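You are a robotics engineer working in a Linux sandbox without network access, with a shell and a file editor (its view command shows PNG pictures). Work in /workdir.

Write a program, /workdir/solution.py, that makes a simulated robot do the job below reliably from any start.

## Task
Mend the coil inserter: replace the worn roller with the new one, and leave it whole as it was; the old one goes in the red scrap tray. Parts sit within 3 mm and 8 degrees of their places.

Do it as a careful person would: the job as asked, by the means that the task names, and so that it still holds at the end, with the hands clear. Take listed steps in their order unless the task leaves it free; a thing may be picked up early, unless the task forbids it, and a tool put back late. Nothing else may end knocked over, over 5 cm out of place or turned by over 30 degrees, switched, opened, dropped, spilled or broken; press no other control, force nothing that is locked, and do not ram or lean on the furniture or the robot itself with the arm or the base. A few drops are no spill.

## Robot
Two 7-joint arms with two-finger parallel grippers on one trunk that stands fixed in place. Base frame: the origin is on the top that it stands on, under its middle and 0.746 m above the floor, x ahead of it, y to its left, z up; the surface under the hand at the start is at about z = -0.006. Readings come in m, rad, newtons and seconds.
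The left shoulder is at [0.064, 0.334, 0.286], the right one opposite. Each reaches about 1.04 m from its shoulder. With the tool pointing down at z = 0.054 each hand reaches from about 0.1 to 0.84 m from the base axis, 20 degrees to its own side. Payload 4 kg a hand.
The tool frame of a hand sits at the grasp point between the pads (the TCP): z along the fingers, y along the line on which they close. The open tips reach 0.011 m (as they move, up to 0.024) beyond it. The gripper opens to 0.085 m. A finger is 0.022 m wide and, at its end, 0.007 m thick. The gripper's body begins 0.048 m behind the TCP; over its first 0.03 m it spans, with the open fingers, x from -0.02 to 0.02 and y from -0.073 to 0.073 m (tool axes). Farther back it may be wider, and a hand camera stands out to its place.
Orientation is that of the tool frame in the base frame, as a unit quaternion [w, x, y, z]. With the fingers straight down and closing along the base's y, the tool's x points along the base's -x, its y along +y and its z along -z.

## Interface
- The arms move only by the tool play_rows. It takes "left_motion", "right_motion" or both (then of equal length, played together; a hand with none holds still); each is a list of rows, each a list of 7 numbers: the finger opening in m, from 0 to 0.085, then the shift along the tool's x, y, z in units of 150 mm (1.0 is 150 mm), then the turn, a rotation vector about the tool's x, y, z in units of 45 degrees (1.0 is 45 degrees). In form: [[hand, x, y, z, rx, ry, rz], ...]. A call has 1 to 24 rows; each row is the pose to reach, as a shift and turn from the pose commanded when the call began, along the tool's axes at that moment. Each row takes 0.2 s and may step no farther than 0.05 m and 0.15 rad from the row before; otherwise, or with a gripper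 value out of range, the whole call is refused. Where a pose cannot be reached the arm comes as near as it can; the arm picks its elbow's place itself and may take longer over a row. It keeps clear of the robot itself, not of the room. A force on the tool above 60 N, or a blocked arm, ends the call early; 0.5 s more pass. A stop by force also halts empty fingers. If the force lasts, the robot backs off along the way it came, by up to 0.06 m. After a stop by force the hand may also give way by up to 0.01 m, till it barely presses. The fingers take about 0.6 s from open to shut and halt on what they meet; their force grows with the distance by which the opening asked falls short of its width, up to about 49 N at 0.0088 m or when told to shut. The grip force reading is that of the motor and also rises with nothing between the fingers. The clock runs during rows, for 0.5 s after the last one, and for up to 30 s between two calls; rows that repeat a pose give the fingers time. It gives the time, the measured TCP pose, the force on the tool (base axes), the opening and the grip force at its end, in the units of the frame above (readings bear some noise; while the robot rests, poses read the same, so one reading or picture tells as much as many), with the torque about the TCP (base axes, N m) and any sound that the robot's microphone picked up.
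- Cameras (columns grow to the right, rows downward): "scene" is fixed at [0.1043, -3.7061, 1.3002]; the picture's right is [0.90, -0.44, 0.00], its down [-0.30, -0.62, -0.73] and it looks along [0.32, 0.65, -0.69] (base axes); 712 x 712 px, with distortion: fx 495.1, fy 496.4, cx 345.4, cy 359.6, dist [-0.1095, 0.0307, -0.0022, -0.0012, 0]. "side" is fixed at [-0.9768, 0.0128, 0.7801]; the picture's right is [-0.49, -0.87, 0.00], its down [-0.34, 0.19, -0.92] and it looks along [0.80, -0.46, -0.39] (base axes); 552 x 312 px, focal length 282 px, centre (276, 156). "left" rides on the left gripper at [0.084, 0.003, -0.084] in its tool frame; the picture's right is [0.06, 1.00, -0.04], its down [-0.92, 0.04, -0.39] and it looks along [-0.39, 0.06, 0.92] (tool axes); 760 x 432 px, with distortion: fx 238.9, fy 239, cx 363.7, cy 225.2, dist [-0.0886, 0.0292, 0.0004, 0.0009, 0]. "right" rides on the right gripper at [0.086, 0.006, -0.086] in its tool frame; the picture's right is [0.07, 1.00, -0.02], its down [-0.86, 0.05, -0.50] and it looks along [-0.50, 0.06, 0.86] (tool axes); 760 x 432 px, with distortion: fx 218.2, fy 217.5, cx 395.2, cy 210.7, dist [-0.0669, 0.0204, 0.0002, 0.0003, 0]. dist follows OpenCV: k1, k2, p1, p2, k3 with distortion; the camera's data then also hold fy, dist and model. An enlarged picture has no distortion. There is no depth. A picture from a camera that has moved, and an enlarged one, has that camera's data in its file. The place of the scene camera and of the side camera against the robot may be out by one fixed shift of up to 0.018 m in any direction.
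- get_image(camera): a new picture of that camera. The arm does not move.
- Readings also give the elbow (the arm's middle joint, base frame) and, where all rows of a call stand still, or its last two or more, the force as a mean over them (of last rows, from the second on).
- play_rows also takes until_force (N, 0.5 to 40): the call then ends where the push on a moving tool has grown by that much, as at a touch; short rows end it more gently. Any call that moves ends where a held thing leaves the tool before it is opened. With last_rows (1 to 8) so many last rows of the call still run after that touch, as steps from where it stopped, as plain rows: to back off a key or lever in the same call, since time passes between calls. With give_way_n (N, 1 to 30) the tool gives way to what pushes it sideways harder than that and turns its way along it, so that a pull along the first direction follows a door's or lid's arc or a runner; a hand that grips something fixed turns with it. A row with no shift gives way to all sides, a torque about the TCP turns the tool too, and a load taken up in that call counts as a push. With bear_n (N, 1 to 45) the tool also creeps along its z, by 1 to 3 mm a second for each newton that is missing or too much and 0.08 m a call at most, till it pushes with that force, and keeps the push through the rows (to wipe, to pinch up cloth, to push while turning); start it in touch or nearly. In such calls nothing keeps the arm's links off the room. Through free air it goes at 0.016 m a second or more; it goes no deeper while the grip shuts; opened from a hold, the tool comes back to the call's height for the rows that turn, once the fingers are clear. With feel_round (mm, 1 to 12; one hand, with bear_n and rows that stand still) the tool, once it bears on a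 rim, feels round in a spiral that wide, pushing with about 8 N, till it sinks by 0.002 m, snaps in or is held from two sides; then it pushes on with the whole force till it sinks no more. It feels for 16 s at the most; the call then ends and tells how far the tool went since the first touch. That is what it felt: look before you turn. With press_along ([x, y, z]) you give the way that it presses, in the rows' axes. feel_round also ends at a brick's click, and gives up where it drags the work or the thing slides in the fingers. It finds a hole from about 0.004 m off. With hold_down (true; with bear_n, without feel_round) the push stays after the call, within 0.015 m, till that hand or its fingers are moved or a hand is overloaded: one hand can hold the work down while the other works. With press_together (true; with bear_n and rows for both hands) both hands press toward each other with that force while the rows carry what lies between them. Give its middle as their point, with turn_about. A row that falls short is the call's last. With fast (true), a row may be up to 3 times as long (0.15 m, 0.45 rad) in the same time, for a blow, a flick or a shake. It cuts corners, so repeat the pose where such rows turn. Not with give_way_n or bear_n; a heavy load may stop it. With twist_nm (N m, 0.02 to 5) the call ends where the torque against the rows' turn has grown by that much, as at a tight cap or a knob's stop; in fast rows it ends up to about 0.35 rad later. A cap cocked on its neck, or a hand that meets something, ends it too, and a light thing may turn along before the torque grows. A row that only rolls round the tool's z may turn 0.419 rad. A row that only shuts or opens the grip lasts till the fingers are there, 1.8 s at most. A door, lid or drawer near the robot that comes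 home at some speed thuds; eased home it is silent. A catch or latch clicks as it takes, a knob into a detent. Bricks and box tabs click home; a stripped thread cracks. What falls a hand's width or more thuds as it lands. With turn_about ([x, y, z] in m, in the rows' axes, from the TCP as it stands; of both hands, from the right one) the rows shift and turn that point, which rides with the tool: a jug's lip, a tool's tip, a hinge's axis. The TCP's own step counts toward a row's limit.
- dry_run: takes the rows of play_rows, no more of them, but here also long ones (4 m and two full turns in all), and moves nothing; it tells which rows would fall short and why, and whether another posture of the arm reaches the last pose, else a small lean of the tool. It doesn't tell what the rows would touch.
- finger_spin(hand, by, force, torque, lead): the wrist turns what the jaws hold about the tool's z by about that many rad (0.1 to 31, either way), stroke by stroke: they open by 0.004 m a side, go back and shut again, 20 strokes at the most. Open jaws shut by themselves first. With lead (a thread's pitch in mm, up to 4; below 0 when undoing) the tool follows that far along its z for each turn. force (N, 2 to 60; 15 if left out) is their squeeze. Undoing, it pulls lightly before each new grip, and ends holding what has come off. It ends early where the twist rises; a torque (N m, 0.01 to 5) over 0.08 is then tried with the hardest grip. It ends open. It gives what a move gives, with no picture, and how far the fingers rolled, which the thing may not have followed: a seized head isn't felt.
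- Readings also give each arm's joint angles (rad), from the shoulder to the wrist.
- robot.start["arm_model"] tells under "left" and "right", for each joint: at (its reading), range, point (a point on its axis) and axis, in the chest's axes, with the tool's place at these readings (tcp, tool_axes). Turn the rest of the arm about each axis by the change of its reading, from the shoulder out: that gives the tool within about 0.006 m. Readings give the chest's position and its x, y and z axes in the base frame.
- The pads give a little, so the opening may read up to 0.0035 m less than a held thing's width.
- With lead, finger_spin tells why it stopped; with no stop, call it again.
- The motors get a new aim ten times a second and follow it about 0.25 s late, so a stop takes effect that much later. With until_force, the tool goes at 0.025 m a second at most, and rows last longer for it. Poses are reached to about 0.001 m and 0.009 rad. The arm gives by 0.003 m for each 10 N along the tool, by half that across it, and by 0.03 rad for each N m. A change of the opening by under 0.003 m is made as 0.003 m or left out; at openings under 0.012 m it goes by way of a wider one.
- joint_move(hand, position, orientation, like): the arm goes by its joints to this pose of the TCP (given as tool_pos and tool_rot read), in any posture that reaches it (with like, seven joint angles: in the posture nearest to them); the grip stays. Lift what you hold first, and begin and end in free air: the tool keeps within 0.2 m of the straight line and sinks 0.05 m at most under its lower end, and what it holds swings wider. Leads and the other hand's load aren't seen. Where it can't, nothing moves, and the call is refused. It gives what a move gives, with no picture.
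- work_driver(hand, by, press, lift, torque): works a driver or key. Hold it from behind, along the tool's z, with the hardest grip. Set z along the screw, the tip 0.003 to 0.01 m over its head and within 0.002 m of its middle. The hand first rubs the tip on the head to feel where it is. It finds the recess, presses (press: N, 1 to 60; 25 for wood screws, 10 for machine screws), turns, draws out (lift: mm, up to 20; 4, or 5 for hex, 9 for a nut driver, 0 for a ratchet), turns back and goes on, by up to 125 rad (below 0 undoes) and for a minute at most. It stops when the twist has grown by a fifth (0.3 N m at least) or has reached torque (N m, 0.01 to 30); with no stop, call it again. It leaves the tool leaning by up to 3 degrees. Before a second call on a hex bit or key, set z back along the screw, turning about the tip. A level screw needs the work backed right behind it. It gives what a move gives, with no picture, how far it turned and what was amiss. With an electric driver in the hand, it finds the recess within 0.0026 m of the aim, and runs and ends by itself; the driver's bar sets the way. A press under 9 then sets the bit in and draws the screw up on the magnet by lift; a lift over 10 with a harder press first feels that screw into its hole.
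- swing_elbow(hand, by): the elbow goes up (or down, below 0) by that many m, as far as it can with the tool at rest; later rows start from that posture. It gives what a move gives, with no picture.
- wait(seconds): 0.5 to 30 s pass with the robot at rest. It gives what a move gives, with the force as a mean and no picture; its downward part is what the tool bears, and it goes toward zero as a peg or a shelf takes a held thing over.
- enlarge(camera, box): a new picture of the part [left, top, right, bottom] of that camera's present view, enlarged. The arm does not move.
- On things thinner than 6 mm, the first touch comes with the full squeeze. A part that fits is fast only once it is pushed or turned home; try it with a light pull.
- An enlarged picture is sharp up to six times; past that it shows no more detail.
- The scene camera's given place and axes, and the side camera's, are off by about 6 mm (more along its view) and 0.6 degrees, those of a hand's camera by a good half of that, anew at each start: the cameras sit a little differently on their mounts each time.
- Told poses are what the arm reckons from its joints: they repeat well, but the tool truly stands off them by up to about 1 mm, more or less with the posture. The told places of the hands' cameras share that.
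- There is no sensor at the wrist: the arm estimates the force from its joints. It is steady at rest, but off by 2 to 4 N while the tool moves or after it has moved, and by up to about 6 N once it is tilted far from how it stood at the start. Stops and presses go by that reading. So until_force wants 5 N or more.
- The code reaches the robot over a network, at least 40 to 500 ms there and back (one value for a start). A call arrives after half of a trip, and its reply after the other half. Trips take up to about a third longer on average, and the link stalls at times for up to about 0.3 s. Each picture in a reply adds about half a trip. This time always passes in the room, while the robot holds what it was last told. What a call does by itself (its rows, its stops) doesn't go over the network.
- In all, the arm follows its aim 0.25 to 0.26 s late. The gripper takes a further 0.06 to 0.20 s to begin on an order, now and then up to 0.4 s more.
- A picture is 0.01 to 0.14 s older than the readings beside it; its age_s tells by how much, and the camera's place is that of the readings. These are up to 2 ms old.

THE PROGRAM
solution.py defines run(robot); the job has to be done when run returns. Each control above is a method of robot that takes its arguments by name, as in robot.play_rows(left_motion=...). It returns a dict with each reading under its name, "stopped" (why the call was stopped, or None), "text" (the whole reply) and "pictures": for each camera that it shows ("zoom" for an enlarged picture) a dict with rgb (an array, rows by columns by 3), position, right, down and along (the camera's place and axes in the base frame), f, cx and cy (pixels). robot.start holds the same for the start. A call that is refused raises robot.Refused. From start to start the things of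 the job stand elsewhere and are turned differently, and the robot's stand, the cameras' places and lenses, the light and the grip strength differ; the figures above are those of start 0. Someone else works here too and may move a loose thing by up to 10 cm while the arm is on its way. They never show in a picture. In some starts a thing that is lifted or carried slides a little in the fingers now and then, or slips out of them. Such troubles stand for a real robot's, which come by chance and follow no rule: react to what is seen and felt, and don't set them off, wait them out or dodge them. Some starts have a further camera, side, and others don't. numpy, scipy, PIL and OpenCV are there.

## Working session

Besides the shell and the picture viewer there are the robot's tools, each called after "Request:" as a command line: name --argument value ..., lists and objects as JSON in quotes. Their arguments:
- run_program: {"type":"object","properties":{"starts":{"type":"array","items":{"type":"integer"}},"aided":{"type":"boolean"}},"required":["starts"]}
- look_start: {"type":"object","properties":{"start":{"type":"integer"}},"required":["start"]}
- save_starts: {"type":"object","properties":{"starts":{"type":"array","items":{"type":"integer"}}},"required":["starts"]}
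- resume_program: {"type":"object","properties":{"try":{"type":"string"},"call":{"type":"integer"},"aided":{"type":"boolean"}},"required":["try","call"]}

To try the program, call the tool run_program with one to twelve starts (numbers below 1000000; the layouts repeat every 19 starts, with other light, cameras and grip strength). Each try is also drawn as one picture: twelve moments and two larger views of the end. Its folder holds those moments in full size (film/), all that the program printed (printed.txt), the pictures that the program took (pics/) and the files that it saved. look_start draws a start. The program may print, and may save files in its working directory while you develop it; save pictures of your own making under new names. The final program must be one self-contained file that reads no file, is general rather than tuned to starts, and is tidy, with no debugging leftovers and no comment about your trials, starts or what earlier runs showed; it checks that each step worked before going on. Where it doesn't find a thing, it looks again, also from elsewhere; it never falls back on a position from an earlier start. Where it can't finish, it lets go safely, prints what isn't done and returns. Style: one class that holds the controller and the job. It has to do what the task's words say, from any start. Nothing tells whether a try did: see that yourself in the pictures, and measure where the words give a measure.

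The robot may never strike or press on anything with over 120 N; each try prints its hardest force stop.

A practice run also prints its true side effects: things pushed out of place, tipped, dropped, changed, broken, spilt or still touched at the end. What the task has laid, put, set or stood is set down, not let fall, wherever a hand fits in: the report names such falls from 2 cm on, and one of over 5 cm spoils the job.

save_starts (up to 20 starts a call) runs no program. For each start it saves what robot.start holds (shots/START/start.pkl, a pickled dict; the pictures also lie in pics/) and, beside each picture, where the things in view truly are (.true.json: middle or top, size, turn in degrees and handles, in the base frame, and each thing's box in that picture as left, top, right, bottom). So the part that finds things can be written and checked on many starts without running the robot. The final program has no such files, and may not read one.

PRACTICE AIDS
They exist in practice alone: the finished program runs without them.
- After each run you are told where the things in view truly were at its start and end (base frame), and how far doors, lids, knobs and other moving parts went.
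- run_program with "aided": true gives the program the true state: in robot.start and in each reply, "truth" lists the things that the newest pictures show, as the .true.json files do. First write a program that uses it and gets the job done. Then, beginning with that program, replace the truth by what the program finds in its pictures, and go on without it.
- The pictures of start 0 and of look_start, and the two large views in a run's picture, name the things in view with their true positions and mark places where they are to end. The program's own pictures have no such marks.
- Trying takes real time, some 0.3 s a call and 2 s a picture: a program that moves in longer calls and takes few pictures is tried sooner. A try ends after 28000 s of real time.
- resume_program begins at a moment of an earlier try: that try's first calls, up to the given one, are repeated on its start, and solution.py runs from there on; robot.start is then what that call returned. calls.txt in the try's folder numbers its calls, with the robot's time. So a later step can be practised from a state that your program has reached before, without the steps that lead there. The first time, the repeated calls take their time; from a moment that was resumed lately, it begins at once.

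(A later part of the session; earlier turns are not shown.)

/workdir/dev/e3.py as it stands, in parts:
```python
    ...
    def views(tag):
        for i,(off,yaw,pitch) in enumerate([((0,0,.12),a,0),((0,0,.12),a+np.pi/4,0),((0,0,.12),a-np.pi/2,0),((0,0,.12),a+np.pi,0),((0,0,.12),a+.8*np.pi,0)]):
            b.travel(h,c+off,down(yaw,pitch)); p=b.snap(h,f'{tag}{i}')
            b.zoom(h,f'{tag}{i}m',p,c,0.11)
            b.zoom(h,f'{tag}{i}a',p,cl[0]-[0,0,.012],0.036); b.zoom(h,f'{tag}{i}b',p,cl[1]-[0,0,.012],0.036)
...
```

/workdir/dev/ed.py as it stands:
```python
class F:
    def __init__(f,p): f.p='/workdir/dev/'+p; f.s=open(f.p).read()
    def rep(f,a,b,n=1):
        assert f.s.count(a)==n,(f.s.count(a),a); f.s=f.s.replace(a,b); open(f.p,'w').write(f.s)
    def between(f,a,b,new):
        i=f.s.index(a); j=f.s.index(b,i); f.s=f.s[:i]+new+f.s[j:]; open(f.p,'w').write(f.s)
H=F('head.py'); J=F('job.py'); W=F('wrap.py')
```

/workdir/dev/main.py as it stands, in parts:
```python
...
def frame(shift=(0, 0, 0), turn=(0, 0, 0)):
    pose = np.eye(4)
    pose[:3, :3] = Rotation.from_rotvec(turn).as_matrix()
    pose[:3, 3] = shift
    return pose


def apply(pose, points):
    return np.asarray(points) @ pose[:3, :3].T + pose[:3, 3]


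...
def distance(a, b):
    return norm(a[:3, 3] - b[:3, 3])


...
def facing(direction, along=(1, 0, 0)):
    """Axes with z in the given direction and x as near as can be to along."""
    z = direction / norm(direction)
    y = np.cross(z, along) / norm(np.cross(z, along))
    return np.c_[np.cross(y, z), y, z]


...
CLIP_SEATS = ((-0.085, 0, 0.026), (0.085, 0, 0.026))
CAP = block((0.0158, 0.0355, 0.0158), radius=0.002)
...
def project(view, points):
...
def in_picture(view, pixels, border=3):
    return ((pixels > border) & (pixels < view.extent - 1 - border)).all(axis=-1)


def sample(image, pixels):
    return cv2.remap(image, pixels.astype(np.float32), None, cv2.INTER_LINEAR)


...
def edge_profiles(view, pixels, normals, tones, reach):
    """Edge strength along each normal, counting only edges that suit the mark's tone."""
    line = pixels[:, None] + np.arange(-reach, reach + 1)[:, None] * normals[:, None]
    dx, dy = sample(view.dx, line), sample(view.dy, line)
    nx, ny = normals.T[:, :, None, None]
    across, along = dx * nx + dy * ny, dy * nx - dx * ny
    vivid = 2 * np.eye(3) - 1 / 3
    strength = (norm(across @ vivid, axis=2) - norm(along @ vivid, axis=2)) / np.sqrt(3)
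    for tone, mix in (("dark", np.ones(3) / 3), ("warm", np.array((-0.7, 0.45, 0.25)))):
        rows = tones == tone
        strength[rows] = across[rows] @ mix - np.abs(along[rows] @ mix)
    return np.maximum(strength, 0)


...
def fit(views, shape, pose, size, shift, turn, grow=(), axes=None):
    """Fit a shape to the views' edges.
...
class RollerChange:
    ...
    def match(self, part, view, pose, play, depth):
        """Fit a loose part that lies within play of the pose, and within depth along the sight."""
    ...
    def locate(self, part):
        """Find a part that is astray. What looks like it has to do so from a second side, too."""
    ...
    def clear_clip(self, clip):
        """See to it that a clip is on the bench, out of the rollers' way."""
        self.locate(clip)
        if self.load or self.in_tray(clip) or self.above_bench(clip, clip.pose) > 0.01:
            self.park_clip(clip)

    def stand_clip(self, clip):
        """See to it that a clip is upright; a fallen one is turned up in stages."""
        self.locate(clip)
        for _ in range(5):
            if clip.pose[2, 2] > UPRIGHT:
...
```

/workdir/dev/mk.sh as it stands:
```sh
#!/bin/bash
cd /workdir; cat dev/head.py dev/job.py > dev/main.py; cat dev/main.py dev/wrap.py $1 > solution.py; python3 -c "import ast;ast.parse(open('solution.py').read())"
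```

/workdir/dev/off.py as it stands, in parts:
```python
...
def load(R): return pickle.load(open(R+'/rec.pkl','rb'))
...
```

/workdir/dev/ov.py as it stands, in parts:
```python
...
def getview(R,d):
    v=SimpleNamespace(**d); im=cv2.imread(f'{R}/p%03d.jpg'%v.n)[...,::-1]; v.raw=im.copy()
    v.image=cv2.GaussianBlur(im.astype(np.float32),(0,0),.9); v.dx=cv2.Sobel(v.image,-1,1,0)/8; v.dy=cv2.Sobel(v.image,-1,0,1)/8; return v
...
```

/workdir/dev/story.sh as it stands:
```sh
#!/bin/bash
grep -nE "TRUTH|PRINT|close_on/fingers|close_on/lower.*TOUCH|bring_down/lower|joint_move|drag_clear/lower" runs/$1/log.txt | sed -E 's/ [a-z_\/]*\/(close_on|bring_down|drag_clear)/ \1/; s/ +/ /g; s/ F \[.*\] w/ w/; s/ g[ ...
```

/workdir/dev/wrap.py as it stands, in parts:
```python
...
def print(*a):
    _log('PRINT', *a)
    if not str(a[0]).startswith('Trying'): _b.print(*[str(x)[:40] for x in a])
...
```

```bash
cd /workdir/dev; cat > x1.py <<'E'
import glob,pickle,sys
import main
from main import *
from ov import getview
def ep(view, pixels, normals, tones, reach):
    line = pixels[:, None] + np.arange(-reach, reach + 1)[:, None] * normals[:, None]
    dx, dy = sample(view.dx, line), sample(view.dy, line)
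    nx, ny = normals.T[:, :, None, None]
    across, along = dx * nx + dy * ny, dy * nx - dx * ny
    vivid = 2 * np.eye(3) - 1 / 3
    strength = (norm(across @ vivid, axis=2) - norm(along @ vivid, axis=2)) / np.sqrt(3)
    for tone, mix in (("dark", np.ones((3,1)) / 3), ("max", np.eye(3)), ("red", np.array([[1.],[0],[0]])), ("warm", np.array([(-0.7, 0.45, 0.25)]).T)):
        rows = tones == tone
        strength[rows] = (across[rows] @ mix - np.abs(along[rows] @ mix)).max(axis=-1)
    return np.maximum(strength, 0)
main.edge_profiles=ep
P=[];N=[]
for R in sorted(glob.glob('../runs/02[1-5]_*')):
    try: rec,views=pickle.load(open(R+'/rec.pkl','rb'))
    except Exception: continue
    for n,d in views.items():
        if 'check_seated' in d['where']:
            v=getview(R,d['view']); sc=d['scale']
            for seat in CLIP_SEATS:
                pose=d['machine']@frame(sc*np.array(seat))
                if not in_picture(v,project(v,apply(pose,CAP*sc))).all(): continue
                full=any(t['name']=='bearing clip' and norm(np.array(t['centre'])-pose[:3,3])<.012 for t in d['truth'])
                s=[]
                for tone in ('dark','max','red','any'):
                    f=fit([v],[(CAP,tone)],pose,np.full(3,sc),(.009,.006,.005),(.05,.05,.2),axes=facing(pose[:3,3]-v.eye,pose[:3,0]))
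                    s.append(f.support)
                (P if full else N).append((s,R[8:],n))
for L in (P,N):
    A=np.array([l[0] for l in L]); print(len(A)); print(np.percentile(A,[0,1,5,25,50,75,95,100],axis=0).round(2).T)
for l in sorted(P,key=lambda l:l[0][0])[:8]: print(np.round(l[0],2),l[1:])
E
time python3 x1.py
```

```text
197
[[0.51 0.66 0.76 0.88 0.9  0.92 0.96 0.99]
 [0.74 0.77 0.84 0.9  0.92 0.95 0.97 0.99]
 [0.74 0.75 0.82 0.89 0.91 0.93 0.97 0.99]
 [0.85 0.9  0.94 0.97 0.99 0.99 1.   1.  ]]
55
[[0.19 0.28 0.37 0.41 0.44 0.52 0.81 0.9 ]
 [0.17 0.27 0.38 0.44 0.48 0.54 0.86 0.91]
 [0.2  0.29 0.39 0.43 0.46 0.53 0.85 0.9 ]
 [0.5  0.5  0.55 0.62 0.69 0.78 0.97 1.  ]]
[0.51 0.84 0.82 0.99] ('025_start120', 81)
[0.64 0.88 0.85 0.99] ('025_start120', 80)
[0.66 0.97 0.96 0.99] ('023_start91', 47)
[0.67 0.96 0.96 0.99] ('023_start91', 48)
[0.72 0.84 0.82 0.85] ('023_start106', 45)
[0.73 0.74 0.74 0.98] ('025_start116', 110)
[0.73 0.77 0.75 0.92] ('022_start95', 48)
[0.75 0.87 0.86 0.91] ('023_start106', 46)
real	1m1.170s
user	1m57.580s
sys	0m3.727s
```

```bash
cd /workdir/dev; cat >> x1.py <<'E'
for l in sorted(N,key=lambda l:-l[0][1])[:14]: print('N',np.round(l[0],2),l[1:])
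E
time python3 x1.py | grep ^N
```

```text
N [0.9  0.91 0.89 0.99] ('025_start121', 89)
N [0.9 0.9 0.9 1. ] ('025_start121', 90)
N [0.81 0.86 0.85 0.96] ('025_start120', 64)
N [0.81 0.86 0.85 0.98] ('025_start120', 65)
N [0.56 0.66 0.63 0.68] ('024_start110', 36)
N [0.64 0.65 0.64 0.66] ('023_start91', 36)
N [0.58 0.62 0.61 0.66] ('021_start84', 35)
N [0.53 0.61 0.55 0.72] ('025_start123', 49)
N [0.41 0.61 0.57 0.72] ('024_start114', 32)
N [0.55 0.61 0.59 0.64] ('023_start101', 30)
N [0.51 0.58 0.55 0.63] ('025_start122', 50)
N [0.53 0.57 0.54 0.68] ('022_start96', 30)
N [0.53 0.56 0.54 0.81] ('023_start90', 30)
N [0.5  0.54 0.46 0.65] ('021_start80', 30)
real	1m4.833s
user	2m4.430s
sys	0m4.223s
```

```bash
cd /workdir/dev; cat > x2.py <<'E'
import glob,pickle,sys,collections
import main
from main import *
from ov import getview
old=main.edge_profiles
def ep(view, pixels, normals, tones, reach):
    line = pixels[:, None] + np.arange(-reach, reach + 1)[:, None] * normals[:, None]
    dx, dy = sample(view.dx, line), sample(view.dy, line)
    nx, ny = normals.T[:, :, None, None]
    across, along = dx * nx + dy * ny, dy * nx - dx * ny
    vivid = 2 * np.eye(3) - 1 / 3
    strength = (norm(across @ vivid, axis=2) - norm(along @ vivid, axis=2)) / np.sqrt(3)
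    for tone, mix in (("dark", np.eye(3)), ("warm", np.array([(-0.7, 0.45, 0.25)]).T)):
        rows = tones == tone
        strength[rows] = (across[rows] @ mix - np.abs(along[rows] @ mix)).max(axis=-1)
    return np.maximum(strength, 0)
D=collections.defaultdict(list)
for R in sorted(glob.glob('../runs/02[35]_*')):
    rec,views=pickle.load(open(R+'/rec.pkl','rb'))
    for r in rec:
        if not any(t=='dark' for _,t in r['shape']): continue
        V=[getview(R,d) for d in r['views']]; o=[]
        for f in (old,ep):
            main.edge_profiles=f; o.append(fit(V,r['shape'],r['pose'],r['size'],*r['args'],**r['kw']))
        w=r['where'].split('/'); key=r['name']+' '+[x for x in w if x in('sight_load','check_seated','sight_machine','spot_machine','find_machine','calibrate_camera','sight')][-1]
        D[key].append((o[0].support,o[1].support,distance(o[0].pose,o[1].pose)*1e3,R[8:],r['n']))
for k,L in D.items():
    A=np.array([l[:3] for l in L]); print(k,len(A)); print(np.percentile(A,[0,5,25,50,75,95,100],axis=0).round(2).T)
    print([ (round(l[0],2),round(l[1],2),round(l[2],1),*l[3:]) for l in sorted(L,key=lambda l:-l[2]*(l[1]>.58))[:3]])
E
time python3 x2.py | sed 's/np.float64//g'
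```

```text
pads calibrate_camera 40
[[0.75 0.79 0.87 0.9  0.95 0.98 0.99]
 [0.76 0.8  0.89 0.92 0.95 0.98 0.99]
 [0.   0.   0.   0.   0.01 0.03 0.08]]
[((0.79), (0.8), (0.1), '023_start97', 2), ((0.88), (0.87), (0.0), '025_start117', 2), ((0.8), (0.95), (0.0), '023_start105', 2)]
machine spot_machine 189
[[1.100e-01 1.600e-01 3.400e-01 6.800e-01 8.800e-01 9.200e-01 9.500e-01]
 [1.300e-01 1.800e-01 3.600e-01 6.900e-01 8.800e-01 9.300e-01 9.400e-01]
 [0.000e+00 1.000e-02 3.000e-02 1.400e-01 7.600e-01 1.458e+01 2.142e+01]]
[((0.56), (0.63), (11.7), '023_start90', 7), ((0.79), (0.65), (9.8), '023_start107', 9), ((0.67), (0.68), (9.0), '023_start101', 5)]
machine find_machine 20
[[0.72 0.79 0.87 0.9  0.92 0.95 0.96]
 [0.72 0.8  0.87 0.91 0.93 0.95 0.96]
 [0.   0.   0.   0.01 0.02 0.04 0.05]]
[((0.72), (0.72), (0.1), '023_start97', 12), ((0.85), (0.85), (0.0), '023_start91', 21), ((0.8), (0.82), (0.0), '023_start102', 12)]
machine sight_machine 123
[[0.64 0.8  0.89 0.96 0.99 1.   1.  ]
 [0.72 0.81 0.9  0.96 0.99 1.   1.  ]
 [0.   0.   0.   0.   0.01 0.04 0.97]]
[((0.64), (0.72), (1.0), '025_start117', 40), ((0.86), (0.82), (0.9), '025_start117', 1842), ((0.74), (0.86), (0.3), '025_start120', 100)]
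bearing clip sight_load 274
[[7.000e-02 7.300e-01 9.500e-01 9.800e-01 9.900e-01 9.900e-01 1.000e+00]
 [9.000e-02 7.600e-01 9.600e-01 9.800e-01 9.900e-01 1.000e+00 1.000e+00]
 [0.000e+00 0.000e+00 1.000e-02 1.000e-02 2.000e-02 2.000e-01 1.046e+01]]
[((0.82), (0.94), (7.7), '025_start123', 381), ((0.71), (0.8), (4.6), '025_start118', 378), ((0.93), (0.99), (2.2), '025_start121', 510)]
bearing clip sight 82
[[0.51 0.72 0.86 0.9  0.92 0.95 0.98]
 [0.74 0.81 0.89 0.91 0.94 0.97 0.99]
 [0.   0.   0.01 0.03 0.05 0.34 4.86]]
[((0.82), (0.79), (4.9), '023_start90', 112), ((0.89), (0.85), (4.4), '023_start90', 104), ((0.72), (0.84), (0.9), '023_start106', 115)]
real	1m13.787s
user	2m25.084s
sys	0m1.277s
```

```bash
cd /workdir/dev; cat > /tmp/e.py <<'E'
from ed import *
H.rep('''    for tone, mix in (("dark", np.ones(3) / 3), ("warm", np.array((-0.7, 0.45, 0.25)))):
        rows = tones == tone
        strength[rows] = across[rows] @ mix - np.abs(along[rows] @ mix)
''','''    for tone, mixes in (("dark", np.eye(3)), ("warm", np.c_[[-0.7, 0.45, 0.25]])):
        rows = tones == tone
        strength[rows] = (across[rows] @ mixes - np.abs(along[rows] @ mixes)).max(axis=2)
''')
E
PYTHONPATH=. python3 /tmp/e.py; cd ..; dev/story.sh 025_start117 | tail -22 | cut -c1-230
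```

```text
2003:310 bring_down/lower r [0.1735, 0.0551, 0.035] [1 0 54] w 0.0156
2004:311 bring_down/lower r [0.1737, 0.0552, 0.0349] [1 0 54] w 0.0156
2008: TRUTH clip [0.149, 0.051, 0.015] -3.0 90
2011: TRUTH clip [0.349, -0.042, 0.044] 178.0 90
2016:322 close_on/lower r [0.1485, 0.055, 0.043] [177 0 0] w 0.0241
2017:323 close_on/lower r [0.1482, 0.0534, 0.0421] [177 0 0] w 0.0241
2018:324 close_on/fingers r [0.1482, 0.054, 0.0432] [177 0 0] w 0.016
2021:326 close_on/fingers r [0.1478, 0.0534, 0.0424] [177 0 0] w 0.0248
2022:PRINT the fingers missed the clip
2066:340 close_on/fingers r [0.1495, 0.0665, 0.0367] [-93 0 -18] w 0.0153
2074:346 bring_down/lower r [0.1797, 0.1071, 0.0359] [-44 0 31] w 0.0153
2078: TRUTH clip [0.175, 0.112, 0.01] 46.0 40
2087:359 close_on/fingers r [0.1716, 0.1134, 0.0372] [136 0 1] w 0.0153
2095:365 bring_down/lower r [0.1409, 0.0865, 0.0346] [136 0 -38] w 0.0153
2099: TRUTH clip [0.131, 0.097, 0.011] 46.0 0
2105:374 close_on/fingers r [0.1316, 0.0967, 0.0379] [-134 0 0] w 0.0343
2115:381 bring_down/lower r [0.3207, -0.02, 0.108] [-90 0 -1] w 0.0343
2116:382 bring_down/lower r [0.3208, -0.02, 0.108] [-90 0 -1] w 0.0343
2120: TRUTH clip [0.321, -0.022, 0.081] 90.0 0
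2131: TRUTH clip [0.349, -0.042, 0.044] 178.0 90
2143:PRINT the clip is not where it was
3525:PRINT Stopped: the clip is nowhere to be seen. Not done: refit the second clip
```

View /workdir/runs/025_start117/film.png

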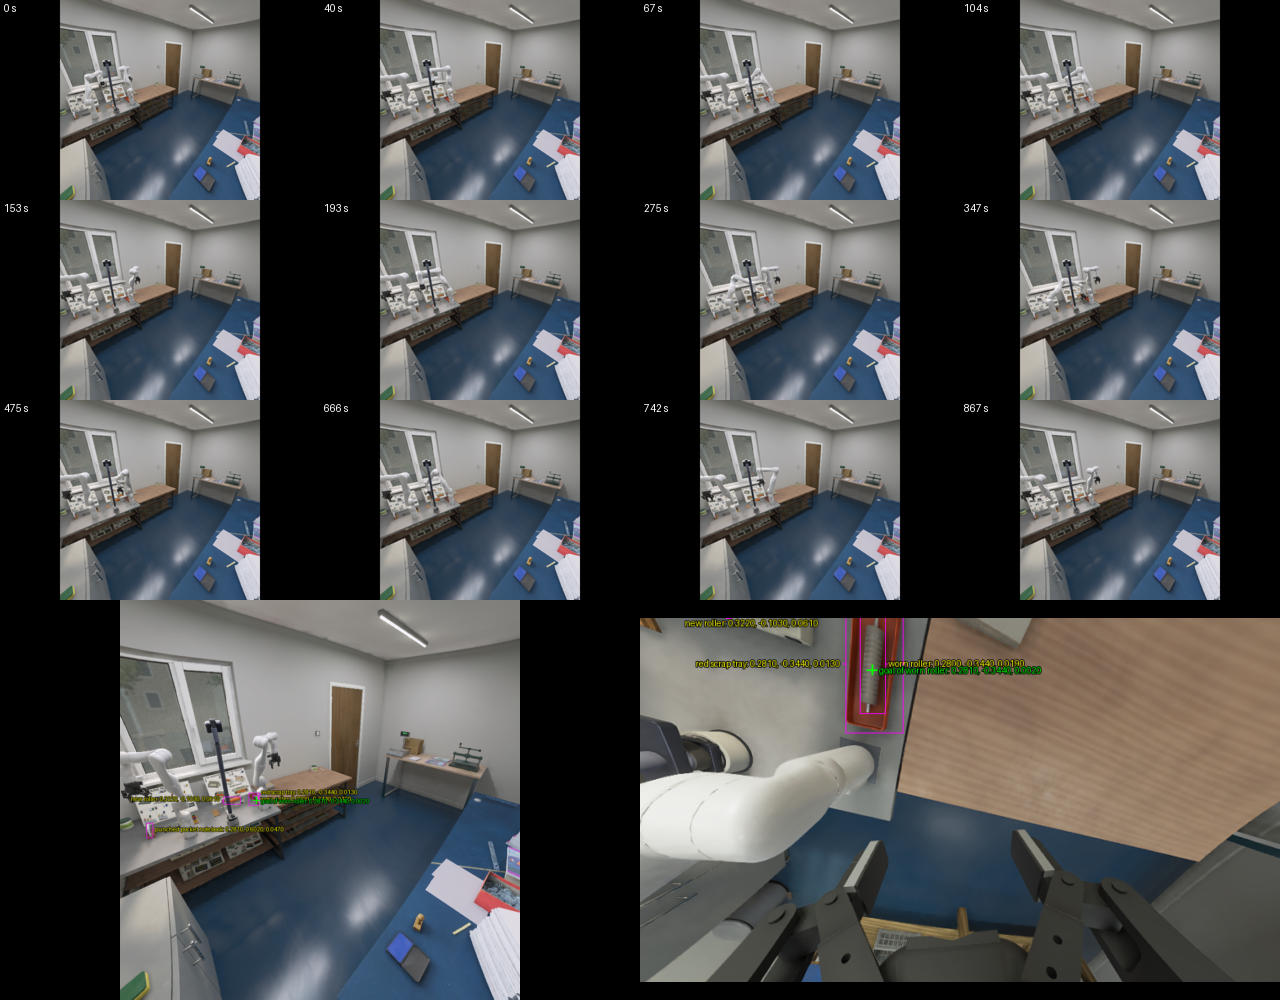

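```bash
cd /workdir; grep -n "mixes" dev/head.py; dev/story.sh 025_start117 | head -48 | cut -c1-130
```

```text
321:    for tone, mixes in (("dark", np.eye(3)), ("warm", np.c_[[-0.7, 0.45, 0.25]])):
323:        strength[rows] = (across[rows] @ mixes - np.abs(along[rows] @ mixes)).max(axis=2)
65:34 close_on/fingers r [0.3207, -0.0208, 0.1073] [-89 0 0] w 0.0343
68:PRINT FORCED DROP clip 0 11
70:PRINT the clip has slipped out of the fingers
73: TRUTH clip [0.346, -0.035, 0.077] -98.0 107
1450:137 close_on/fingers l [0.3233, -0.1844, 0.1061] [91 0 0] w 0.0343
1454:PRINT FORCED DROP clip 6 7
1456:PRINT the clip has slipped out of the fingers
1459: TRUTH clip [0.194, -0.236, 0.005] -157.0 90
1503:156 close_on/fingers l [0.3222, -0.1031, 0.0776] [91 0 0] w 0.0337
1507:PRINT FORCED DROP worn roller 9 14
1509:PRINT the worn roller has slipped out of the fingers
1515: TRUTH clip [0.344, -0.042, 0.044] -177.0 90
1516: TRUTH clip [0.19, -0.211, 0.005] -168.0 90
1517: TRUTH worn roller [0.257, -0.237, 0.015] -170.0 161
1518: TRUTH red scrap tray [0.281, -0.344, 0.013] -88.0 0
1669:192 close_on/fingers l [0.2576, -0.2376, 0.0326] [-170 0 0] w 0.034
1693:199 bring_down/lower l [0.2806, -0.341, 0.0366] [-177 9 0] w 0.034
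1701: TRUTH worn roller [0.28, -0.344, 0.019] -177.0 169
1757:219 close_on/fingers r [0.1711, 0.0015, 0.0344] [-174 12 0] w 0.034
1770:PRINT FORCED DROP new roller 4 14
1772:PRINT the new roller has slipped out of the fingers
1775: TRUTH new roller [0.205, -0.026, 0.015] -155.0 18
1816:239 close_on/fingers l [0.2052, -0.0265, 0.0327] [25 0 0] w 0.034
1840:246 bring_down/lower l [0.3224, -0.1036, 0.0787] [91 0 0] w 0.034
1844: TRUTH new roller [0.322, -0.103, 0.061] -89.0 11
1845: TRUTH clip [0.349, -0.042, 0.044] 178.0 90
1858:257 close_on/fingers l [0.1903, -0.212, 0.0275] [102 0 0] w 0.0269
1864:PRINT FORCED DROP clip 5 16
1866:PRINT the clip has slipped out of the fingers
1873: TRUTH clip [0.283, -0.252, 0.005] 54.0 90
1939:281 close_on/lower r [0.2924, -0.2655, 0.0315] [145 0 -36] w 0.0245
1941:283 close_on/fingers r [0.2925, -0.2657, 0.0288] [145 0 -36] w 0.0156
1944:285 close_on/fingers r [0.2924, -0.2659, 0.0288] [145 0 -36] w 0.0241
1945:PRINT the fingers missed the clip
1948: TRUTH clip [0.277, -0.25, 0.005] 58.0 90
1992:301 close_on/lower r [0.2878, -0.2635, 0.0316] [148 0 -36] w 0.0241
1994:303 close_on/fingers r [0.2896, -0.2635, 0.0305] [148 0 -36] w 0.016
2003:310 bring_down/lower r [0.1735, 0.0551, 0.035] [1 0 54] w 0.0156
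2004:311 bring_down/lower r [0.1737, 0.0552, 0.0349] [1 0 54] w 0.0156
2008: TRUTH clip [0.149, 0.051, 0.015] -3.0 90
2011: TRUTH clip [0.349, -0.042, 0.044] 178.0 90
2016:322 close_on/lower r [0.1485, 0.055, 0.043] [177 0 0] w 0.0241
2017:323 close_on/lower r [0.1482, 0.0534, 0.0421] [177 0 0] w 0.0241
2018:324 close_on/fingers r [0.1482, 0.054, 0.0432] [177 0 0] w 0.016
2021:326 close_on/fingers r [0.1478, 0.0534, 0.0424] [177 0 0] w 0.0248
2022:PRINT the fingers missed the clip
2066:340 close_on/fingers r [0.1495, 0.0665, 0.0367] [-93 0 -18] w 0.0153
2074:346 bring_down/lower r [0.1797, 0.1071, 0.0359] [-44 0 31] w 0.0153
```

```bash
cd /workdir; sed -n 1700,1760p runs/025_start117/log.txt | python3 -c "
import sys,re
best=None
for l in list(sys.stdin)+['']:
    m=re.match(r' +fit \d+ pic (\d+) (?:match|fit_part) .* sup ([\d.]+)',l)
    if best and (not m or m[1]!=best[0]): print(best[2],end=''); best=None
    if m:
        if not best or float(m[2])>best[1]: best=(m[1],float(m[2]),l)
    else: print(l,end='')
" | sed -E 's/ +/ /g; s/moved \[[^]]*\] //; s/j3,7.*//' | cut -c1-170
```

```text
206 372s scrap_worn_roller/hover/travel r [0.2813, -0.3441, 0.2321] [90 0 0] F [ 0 0 -1] w 0.0847 g0 
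 TRUTH worn roller [0.28, -0.344, 0.019] -177.0 169
 fit 1583 pic 109 match red scrap tray sup 0.93 vis 1.00 [ 0.2781 -0.3452 0.0143] 0.3deg size 1.044 0.985 ERR [-2.9 -1.2 1.3]
 fit 1584 pic 110 fit_part worn roller sup 0.73 vis 1.00 [ 0.2768 -0.344 0.0185] 1.0deg ERR [-3.2 0. -0.5] g0.96
209 375s clear_clip/locate/hover/travel r [0.3064, -0.0097, 0.2324] [150 0 0] F [0 0 0] w 0.0847 g0 
210 378s clear_clip/locate/hover/travel swing_elbow r [0.3064, -0.0102, 0.2327] [150 0 0] F [0 0 0] w 0.0847 g0 
 fit 1599 pic 112 fit_part bearing clip sup 0.99 vis 1.00 [ 0.1863 -0.2123 0.0136] 7.6deg ERR [ 1.9 -0.1 8.7]
213 382s clear_clip/locate/hover/travel r [0.1864, -0.2121, 0.2312] [150 0 0] F [-1 0 -1] w 0.0847 g0 
 fit 1620 pic 113 fit_part bearing clip sup 1.00 vis 1.00 [ 0.1846 -0.2155 0.0111] 0.8deg ERR [ 0.2 -3.3 6. ]
215 386s fit_new_roller/insert/take/travel r [0.1671, 0.0208, 0.1141] [-174 12 0] F [0 0 1] w 0.0428 g0 
 fit 1625 pic 114 fit_part new roller sup 0.90 vis 1.00 [ 0.1692 -0.002 0.0171] 0.8deg ERR [ 0.2 -1. 2.1]
217 387s fit_new_roller/insert/take/close_on/travel r [0.1702, 0.0087, 0.0688] [-174 12 0] F [-1 0 1] w 0.0428 g0 
218 390s fit_new_roller/insert/take/close_on/lower r [0.1717, 0.0015, 0.0339] [-174 12 0] F [-1 1 1] w 0.0428 g0 
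219 391s fit_new_roller/insert/take/close_on/fingers r [0.1711, 0.0015, 0.0344] [-174 12 0] F [-3 0 1] w 0.034 g46 
 INHAND new roller [-2.6 -0.8 19.6] -174.0 3
 fit 1632 pic 115 fit_part new roller sup 0.82 vis 1.00 [ 0.1685 -0.0027 0.0161] 0.4deg ERR [-0.5 -0.7 1.1]
```

```bash
cd /workdir/dev; cat > /tmp/e.py <<'E'
from ed import *
J.rep('''        """See to it that a clip is on the bench, out of the rollers' way."""
        self.locate(clip)
''','''        """See to it that a clip is on the bench, out of the rollers' way.

        If it has to be sought, its twin is found first, so that the two can't be mixed up.
        """
        if clip.astray:
            for one in sorted(self.clips, key=lambda one: one is clip):
                one.astray = True
                self.locate(one)
''')
E
PYTHONPATH=. python3 /tmp/e.py; cd ..; dev/mk.sh; cp dev/main.py solution.py; python3 -c "import solution"; awk 'length>100' solution.py | wc -l
```

```text
0
```

Request:
run_program --starts '[124,125,126,127,128,129,130,131,132,133,134,135]'

```text
start 124: the program ran to its end; ended at 265 s after 188 calls; force stops 0; side effects: none; picture: runs/026_start124/film.png
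truly, at the start (base frame, m): new roller middle [0.151, 0.045, 0.017], turned 40.0 degrees; bearing clip middle [0.245, -0.019, 0.076], turned -50.0 degrees; bearing clip middle [0.348, -0.143, 0.076], turned -50.0 degrees; worn roller middle [0.297, -0.081, 0.057], turned -50.0 degrees; scrap tray top [0.373, -0.256, -0.002], turned -70.0 degrees; roller leaflet middle [0.435, 0.111, 0.129], turned -51.0 degrees; red scrap tray middle [0.373, -0.256, 0.008], turned -70.0 degrees; window handle middle [0.532, 0.278, 0.731], turned to 0.0 degrees (shut 0.0, open 90.0); banded greyboard pack middle [0.747, -0.255, 0.019], turned -51.0 degrees; banded greyboard pack middle [0.744, -0.252, 0.002], turned -48.0 degrees
truly, at the end (base frame, m): new roller middle [0.297, -0.082, 0.057], turned -50.0 degrees; bearing clip middle [0.245, -0.019, 0.076], turned -50.0 degrees; bearing clip middle [0.348, -0.143, 0.076], turned 130.0 degrees; worn roller middle [0.376, -0.258, 0.015], turned 20.0 degrees; scrap tray top [0.374, -0.256, -0.002], turned -70.0 degrees; roller leaflet middle [0.435, 0.111, 0.129], turned -51.0 degrees; disc binding leaflet middle [0.152, 0.502, 0.129], turned -50.0 degrees; green binding disc middle [0.079, 0.225, 0.014], turned 40.0 degrees; red binding disc middle [0.048, 0.2, 0.014], turned 40.0 degrees; blue binding disc middle [0.018, 0.174, 0.014], turned 40.0 degrees; window handle middle [0.532, 0.278, 0.731], turned to 0.0 degrees (shut 0.0, open 90.0)
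truly, parts that move: window handle turns from 0 (shut) to 90 (open) degrees: 0 at the start, 0 to 0 on the way, 0 at the end
Trying again: the fingers missed the bearing clip
The new roller is in, both clips are home and the worn roller is in the tray.

start 125: the program ran to its end; ended at 334 s after 167 calls; force stops 0; side effects: none; picture: runs/026_start125/film.png
truly, at the start (base frame, m): new roller middle [0.206, 0.227, 0.012], turned 17.0 degrees; bearing clip middle [0.293, 0.05, 0.076], turned -77.0 degrees; bearing clip middle [0.33, -0.106, 0.076], turned -77.0 degrees; worn roller middle [0.311, -0.028, 0.057], turned -77.0 degrees; scrap tray top [0.365, -0.227, -0.001], turned -95.0 degrees; red scrap tray middle [0.365, -0.227, 0.009], turned -95.0 degrees; roller leaflet middle [0.567, 0.032, 0.13], turned -77.0 degrees; banded greyboard pack middle [0.648, -0.445, 0.021], turned -57.0 degrees; banded greyboard pack middle [0.646, -0.442, 0.004], turned -53.0 degrees; green binding disc middle [0.25, 0.343, 0.013], turned 13.0 degrees; red binding disc middle [0.214, 0.334, 0.013], turned 13.0 degrees; blue binding disc middle [0.177, 0.325, 0.013], turned 13.0 degrees; yellow binding disc middle [0.141, 0.317, 0.013], turned 13.0 degrees; disc binding leaflet middle [0.444, 0.557, 0.13], turned -77.0 degrees
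truly, at the end (base frame, m): new roller middle [0.312, -0.028, 0.057], turned 103.0 degrees; bearing clip middle [0.293, 0.05, 0.076], turned -77.0 degrees; bearing clip middle [0.33, -0.106, 0.076], turned -77.0 degrees; worn roller middle [0.365, -0.224, 0.015], turned -5.0 degrees; scrap tray top [0.366, -0.227, -0.001], turned -95.0 degrees; punched pocket notebook middle [0.12, 0.651, 0.044], turned 13.0 degrees; disc binding leaflet middle [0.444, 0.557, 0.13], turned -77.0 degrees; blue binding disc middle [0.177, 0.325, 0.013], turned 13.0 degrees; red binding disc middle [0.214, 0.334, 0.013], turned 13.0 degrees; yellow binding disc middle [0.141, 0.317, 0.013], turned 13.0 degrees
The new roller is in, both clips are home and the worn roller is in the tray.

start 126: the program ran to its end; ended at 245 s after 160 calls; force stops 0; side effects: none; picture: runs/026_start126/film.png
truly, at the start (base frame, m): new roller middle [0.345, 0.143, 0.017], turned 163.0 degrees; bearing clip middle [0.339, -0.058, 0.082], turned -89.0 degrees; bearing clip middle [0.342, -0.22, 0.082], turned -89.0 degrees; worn roller middle [0.34, -0.139, 0.063], turned -89.0 degrees; scrap tray top [0.328, -0.379, 0.004], turned -96.0 degrees; roller leaflet middle [0.588, -0.062, 0.136], turned -90.0 degrees; red scrap tray middle [0.328, -0.379, 0.014], turned -96.0 degrees; banded greyboard pack middle [0.58, -0.633, 0.025], turned -67.0 degrees; banded greyboard pack middle [0.578, -0.629, 0.008], turned -64.0 degrees; green binding disc middle [0.359, 0.237, 0.019], turned 1.0 degrees; red binding disc middle [0.321, 0.236, 0.019], turned 1.0 degrees; blue binding disc middle [0.284, 0.235, 0.019], turned 1.0 degrees
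truly, at the end (base frame, m): new roller middle [0.341, -0.138, 0.063], turned 91.0 degrees; bearing clip middle [0.339, -0.058, 0.082], turned -89.0 degrees; bearing clip middle [0.342, -0.22, 0.082], turned -89.0 degrees; worn roller middle [0.329, -0.382, 0.021], turned 174.0 degrees; scrap tray top [0.328, -0.379, 0.004], turned -96.0 degrees; punched pocket notebook middle [0.297, 0.566, 0.049], turned 1.0 degrees; red scrap tray middle [0.328, -0.379, 0.014], turned -96.0 degrees
The new roller is in, both clips are home and the worn roller is in the tray.

start 127: the program ran to its end; ended at 502 s after 265 calls; force stops 0; side effects: none; picture: runs/026_start127/film.png
truly, at the start (base frame, m): new roller middle [0.252, 0.069, 0.015], turned -163.0 degrees; bearing clip middle [0.311, 0.033, 0.083], turned -76.0 degrees; bearing clip middle [0.351, -0.133, 0.083], turned -76.0 degrees; worn roller middle [0.331, -0.05, 0.063], turned -76.0 degrees; scrap tray top [0.332, -0.297, 0.001], turned -91.0 degrees; roller leaflet middle [0.579, -0.09, 0.129], turned -79.0 degrees; red scrap tray middle [0.332, -0.297, 0.01], turned -91.0 degrees; green binding disc middle [0.276, 0.323, 0.018], turned 14.0 degrees; red binding disc middle [0.234, 0.313, 0.018], turned 14.0 degrees; blue binding disc middle [0.192, 0.302, 0.018], turned 14.0 degrees
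truly, at the end (base frame, m): new roller middle [0.331, -0.049, 0.063], turned -76.0 degrees; bearing clip middle [0.311, 0.033, 0.083], turned -76.0 degrees; bearing clip middle [0.351, -0.133, 0.083], turned 104.0 degrees; worn roller middle [0.289, -0.346, 0.023], turned 13.0 degrees; scrap tray top [0.318, -0.331, 0.001], turned -79.0 degrees; punched pocket notebook middle [0.135, 0.628, 0.053], turned 14.0 degrees; disc binding leaflet middle [0.459, 0.537, 0.129], turned -76.0 degrees; blue binding disc middle [0.192, 0.302, 0.018], turned 14.0 degrees; red binding disc middle [0.234, 0.313, 0.018], turned 14.0 degrees; yellow binding disc middle [0.15, 0.292, 0.018], turned 14.0 degrees; green binding disc middle [0.276, 0.323, 0.018], turned 14.0 degrees
Trying again: the scrap tray is not where it was
Trying again: the fingers missed the bearing clip
Trying again: the bearing clip is not where it was
The new roller is in, both clips are home and the worn roller is in the tray.

start 128: the program ran to its end; ended at 322 s after 194 calls; force stops 0; side effects: none; picture: runs/026_start128/film.png
truly, at the start (base frame, m): new roller middle [0.18, 0.016, 0.017], turned -67.0 degrees; bearing clip middle [0.289, 0.028, 0.086], turned -85.0 degrees; bearing clip middle [0.304, -0.144, 0.086], turned -85.0 degrees; worn roller middle [0.297, -0.058, 0.066], turned -85.0 degrees; scrap tray top [0.256, -0.239, 0.003], turned -99.0 degrees; banded greyboard pack middle [0.564, -0.472, 0.026], turned -103.0 degrees; banded greyboard pack middle [0.565, -0.468, 0.008], turned -100.0 degrees; roller leaflet middle [0.55, -0.085, 0.142], turned -84.0 degrees; green binding disc middle [0.296, 0.318, 0.019], turned 5.0 degrees; red binding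 disc middle [0.256, 0.314, 0.019], turned 5.0 degrees
truly, at the end (base frame, m): new roller middle [0.296, -0.058, 0.066], turned -85.0 degrees; bearing clip middle [0.289, 0.028, 0.086], turned -84.0 degrees; bearing clip middle [0.304, -0.144, 0.086], turned -85.0 degrees; worn roller middle [0.255, -0.24, 0.02], turned -9.0 degrees; scrap tray top [0.256, -0.24, 0.003], turned -99.0 degrees; punched pocket notebook middle [0.207, 0.642, 0.052], turned 5.0 degrees; red binding disc middle [0.256, 0.314, 0.019], turned 5.0 degrees; green binding disc middle [0.296, 0.318, 0.019], turned 5.0 degrees
Trying again: the worn roller has slipped out of the fingers
The new roller is in, both clips are home and the worn roller is in the tray.

start 129: the program ran to its end; ended at 263 s after 169 calls; force stops 0; side effects: none; picture: runs/026_start129/film.png
truly, at the start (base frame, m): new roller middle [0.231, -0.288, 0.014], turned -71.0 degrees; bearing clip middle [0.315, -0.164, 0.083], turned -87.0 degrees; bearing clip middle [0.325, -0.336, 0.083], turned -87.0 degrees; worn roller middle [0.32, -0.25, 0.063], turned -87.0 degrees; scrap tray top [0.268, -0.452, 0.0], turned -88.0 degrees; roller leaflet middle [0.546, -0.291, 0.121], turned -85.0 degrees; green binding disc middle [0.333, 0.126, 0.017], turned 3.0 degrees; red scrap tray middle [0.268, -0.452, 0.01], turned -88.0 degrees; disc binding leaflet middle [0.552, 0.305, 0.121], turned -87.0 degrees; red binding disc middle [0.29, 0.124, 0.017], turned 3.0 degrees; blue binding disc middle [0.247, 0.122, 0.017], turned 3.0 degrees
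truly, at the end (base frame, m): new roller middle [0.32, -0.249, 0.063], turned -87.0 degrees; bearing clip middle [0.315, -0.164, 0.083], turned -87.0 degrees; bearing clip middle [0.325, -0.336, 0.083], turned -86.0 degrees; worn roller middle [0.268, -0.451, 0.018], turned -178.0 degrees; scrap tray top [0.268, -0.452, 0.0], turned -88.0 degrees; punched pocket notebook middle [0.25, 0.452, 0.052], turned 3.0 degrees; red scrap tray middle [0.268, -0.452, 0.01], turned -88.0 degrees
The new roller is in, both clips are home and the worn roller is in the tray.

start 130: the program ran to its end; ended at 274 s after 170 calls; force stops 0; side effects: none; picture: runs/026_start130/film.png
truly, at the start (base frame, m): new roller middle [0.236, -0.04, 0.013], turned -128.0 degrees; bearing clip middle [0.365, -0.016, 0.076], turned -95.0 degrees; bearing clip middle [0.349, -0.174, 0.076], turned -95.0 degrees; worn roller middle [0.357, -0.095, 0.057], turned -95.0 degrees; scrap tray top [0.34, -0.278, 0.0], turned -127.0 degrees; roller leaflet middle [0.589, -0.123, 0.123], turned -97.0 degrees; banded greyboard pack middle [0.51, -0.615, 0.023], turned -108.0 degrees; banded greyboard pack middle [0.511, -0.612, 0.005], turned -105.0 degrees; green binding disc middle [0.423, 0.276, 0.016], turned -5.0 degrees; red binding disc middle [0.382, 0.279, 0.016], turned -5.0 degrees; red scrap tray middle [0.34, -0.278, 0.009], turned -127.0 degrees; blue binding disc middle [0.341, 0.283, 0.016], turned -5.0 degrees
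truly, at the end (base frame, m): new roller middle [0.357, -0.095, 0.057], turned -95.0 degrees; bearing clip middle [0.349, -0.174, 0.076], turned -95.0 degrees; worn roller middle [0.342, -0.276, 0.016], turned -37.0 degrees; scrap tray top [0.341, -0.278, 0.0], turned -127.0 degrees; punched pocket notebook middle [0.393, 0.609, 0.049], turned -5.0 degrees
The new roller is in, both clips are home and the worn roller is in the tray.

start 131: the program ran to its end; ended at 264 s after 162 calls; force stops 0; side effects: none; picture: runs/026_start131/film.png
truly, at the start (base frame, m): new roller middle [0.288, 0.157, 0.015], turned -153.0 degrees; bearing clip middle [0.331, -0.012, 0.079], turned -81.0 degrees; bearing clip middle [0.355, -0.17, 0.079], turned -81.0 degrees; worn roller middle [0.343, -0.091, 0.06], turned -81.0 degrees; scrap tray top [0.307, -0.344, 0.002], turned -85.0 degrees; roller leaflet middle [0.586, -0.053, 0.131], turned -81.0 degrees; banded greyboard pack middle [0.611, -0.55, 0.027], turned -44.0 degrees; red scrap tray middle [0.307, -0.344, 0.013], turned -85.0 degrees; green binding disc middle [0.32, 0.284, 0.02], turned 9.0 degrees; banded greyboard pack middle [0.608, -0.548, 0.008], turned -40.0 degrees; red binding disc middle [0.278, 0.278, 0.02], turned 9.0 degrees; blue binding disc middle [0.235, 0.271, 0.02], turned 9.0 degrees; yellow binding disc middle [0.193, 0.265, 0.02], turned 9.0 degrees
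truly, at the end (base frame, m): new roller middle [0.344, -0.091, 0.06], turned -81.0 degrees; bearing clip middle [0.331, -0.012, 0.079], turned -81.0 degrees; bearing clip middle [0.355, -0.17, 0.079], turned -81.0 degrees; worn roller middle [0.307, -0.346, 0.019], turned 5.0 degrees; scrap tray top [0.307, -0.344, 0.002], turned -85.0 degrees; punched pocket notebook middle [0.207, 0.601, 0.055], turned 9.0 degrees; red scrap tray middle [0.307, -0.344, 0.013], turned -85.0 degrees
The new roller is in, both clips are home and the worn roller is in the tray.

start 132: the program ran to its end; ended at 240 s after 167 calls; force stops 0; side effects: none; picture: runs/026_start132/film.png
truly, at the start (base frame, m): new roller middle [0.148, 0.069, 0.018], turned 39.0 degrees; bearing clip middle [0.242, 0.003, 0.076], turned -51.0 degrees; bearing clip middle [0.341, -0.12, 0.076], turned -51.0 degrees; worn roller middle [0.291, -0.058, 0.057], turned -51.0 degrees; scrap tray top [0.413, -0.184, 0.0], turned -52.0 degrees; roller leaflet middle [0.494, 0.095, 0.128], turned -49.0 degrees; red scrap tray middle [0.413, -0.184, 0.01], turned -52.0 degrees; banded greyboard pack middle [0.76, -0.337, 0.022], turned -59.0 degrees; banded greyboard pack middle [0.758, -0.333, 0.004], turned -56.0 degrees
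truly, at the end (base frame, m): new roller middle [0.292, -0.058, 0.057], turned -51.0 degrees; bearing clip middle [0.242, 0.003, 0.076], turned -51.0 degrees; bearing clip middle [0.341, -0.12, 0.076], turned -51.0 degrees; worn roller middle [0.4, -0.214, 0.017], turned 22.0 degrees; scrap tray top [0.416, -0.19, 0.0], turned -50.0 degrees; roller leaflet middle [0.494, 0.095, 0.128], turned -49.0 degrees; green binding disc middle [0.077, 0.251, 0.015], turned 39.0 degrees; disc binding leaflet middle [0.156, 0.526, 0.128], turned -51.0 degrees; red binding disc middle [0.047, 0.226, 0.015], turned 39.0 degrees; blue binding disc middle [0.016, 0.201, 0.015], turned 39.0 degrees
truly, parts that move: window handle turns from 0 (shut) to 90 (open) degrees: 0 at the start, 0 to 0 on the way, 0 at the end
Trying again: the worn roller has slipped out of the fingers
The new roller is in, both clips are home and the worn roller is in the tray.

start 133: the program ran to its end; ended at 313 s after 158 calls; force stops 0; side effects: none; picture: runs/026_start133/film.png
truly, at the start (base frame, m): new roller middle [0.176, -0.231, 0.011], turned 147.0 degrees; bearing clip middle [0.248, -0.077, 0.074], turned -57.0 degrees; bearing clip middle [0.335, -0.21, 0.074], turned -57.0 degrees; worn roller middle [0.291, -0.143, 0.055], turned -57.0 degrees; scrap tray top [0.365, -0.34, -0.002], turned -49.0 degrees; roller leaflet middle [0.437, 0.075, 0.119], turned -61.0 degrees; red scrap tray middle [0.365, -0.34, 0.007], turned -49.0 degrees; window handle middle [0.566, 0.186, 0.73], turned to 0.0 degrees (shut 0.0, open 90.0)
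truly, at the end (base frame, m): new roller middle [0.292, -0.144, 0.055], turned 123.0 degrees; bearing clip middle [0.248, -0.077, 0.074], turned -57.0 degrees; bearing clip middle [0.335, -0.21, 0.074], turned -56.0 degrees; worn roller middle [0.363, -0.343, 0.014], turned -139.0 degrees; scrap tray top [0.365, -0.34, -0.002], turned -49.0 degrees; disc binding leaflet middle [0.214, 0.452, 0.119], turned -57.0 degrees; roller leaflet middle [0.437, 0.075, 0.119], turned -61.0 degrees; green binding disc middle [0.106, 0.183, 0.012], turned 33.0 degrees; red binding disc middle [0.075, 0.163, 0.012], turned 33.0 degrees; blue binding disc middle [0.044, 0.143, 0.012], turned 33.0 degrees
truly, parts that move: window handle turns from 0 (shut) to 90 (open) degrees: 0 at the start, 0 to 0 on the way, 0 at the end
The new roller is in, both clips are home and the worn roller is in the tray.

start 134: the program ran to its end; ended at 262 s after 166 calls; force stops 0; side effects: none; picture: runs/026_start134/film.png
truly, at the start (base frame, m): new roller middle [0.319, 0.153, 0.013], turned 16.0 degrees; bearing clip middle [0.343, -0.039, 0.081], turned -95.0 degrees; bearing clip middle [0.329, -0.208, 0.081], turned -95.0 degrees; worn roller middle [0.336, -0.124, 0.061], turned -95.0 degrees; scrap tray top [0.267, -0.337, -0.001], turned -117.0 degrees; roller leaflet middle [0.583, -0.225, 0.118], turned -94.0 degrees; red scrap tray middle [0.267, -0.337, 0.008], turned -117.0 degrees; banded greyboard pack middle [0.528, -0.635, 0.021], turned -115.0 degrees; banded greyboard pack middle [0.529, -0.632, 0.003], turned -111.0 degrees; green binding disc middle [0.395, 0.248, 0.015], turned -5.0 degrees; red binding disc middle [0.355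, 0.251, 0.015], turned -5.0 degrees; blue binding disc middle [0.316, 0.255, 0.015], turned -5.0 degrees; disc binding leaflet middle [0.641, 0.394, 0.118], turned -95.0 degrees; yellow binding disc middle [0.276, 0.258, 0.015], turned -5.0 degrees
truly, at the end (base frame, m): new roller middle [0.336, -0.123, 0.061], turned 85.0 degrees; bearing clip middle [0.343, -0.039, 0.081], turned -94.0 degrees; bearing clip middle [0.329, -0.208, 0.081], turned -95.0 degrees; worn roller middle [0.268, -0.338, 0.016], turned -27.0 degrees; scrap tray top [0.268, -0.338, -0.001], turned -117.0 degrees; punched pocket notebook middle [0.361, 0.581, 0.047], turned -5.0 degrees; red scrap tray middle [0.268, -0.338, 0.008], turned -117.0 degrees
The new roller is in, both clips are home and the worn roller is in the tray.

start 135: the program ran to its end; ended at 319 s after 207 calls; force stops 0; side effects: none; picture: runs/026_start135/film.png
truly, at the start (base frame, m): new roller middle [0.105, -0.115, 0.009], turned 73.0 degrees; bearing clip middle [0.327, -0.08, 0.073], turned -45.0 degrees; bearing clip middle [0.439, -0.193, 0.073], turned -45.0 degrees; worn roller middle [0.383, -0.136, 0.054], turned -45.0 degrees; scrap tray top [0.46, -0.345, -0.004], turned -64.0 degrees; roller leaflet middle [0.538, 0.048, 0.123], turned -47.0 degrees; red scrap tray middle [0.46, -0.345, 0.007], turned -64.0 degrees
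truly, at the end (base frame, m): new roller middle [0.383, -0.136, 0.054], turned 135.0 degrees; bearing clip middle [0.327, -0.08, 0.073], turned -45.0 degrees; bearing clip middle [0.439, -0.193, 0.073], turned -45.0 degrees; worn roller middle [0.458, -0.343, 0.013], turned 26.0 degrees; scrap tray top [0.461, -0.345, -0.004], turned -64.0 degrees; disc binding leaflet middle [0.189, 0.432, 0.123], turned -45.0 degrees; green binding disc middle [0.137, 0.148, 0.011], turned 45.0 degrees; red binding disc middle [0.11, 0.122, 0.011], turned 45.0 degrees; blue binding disc middle [0.083, 0.095, 0.011], turned 45.0 degrees; roller leaflet middle [0.538, 0.048, 0.123], turned -47.0 degrees
Trying again: the fingers missed the bearing clip
Trying again: the fingers missed the bearing clip
The new roller is in, both clips are home and the worn roller is in the tray.
```

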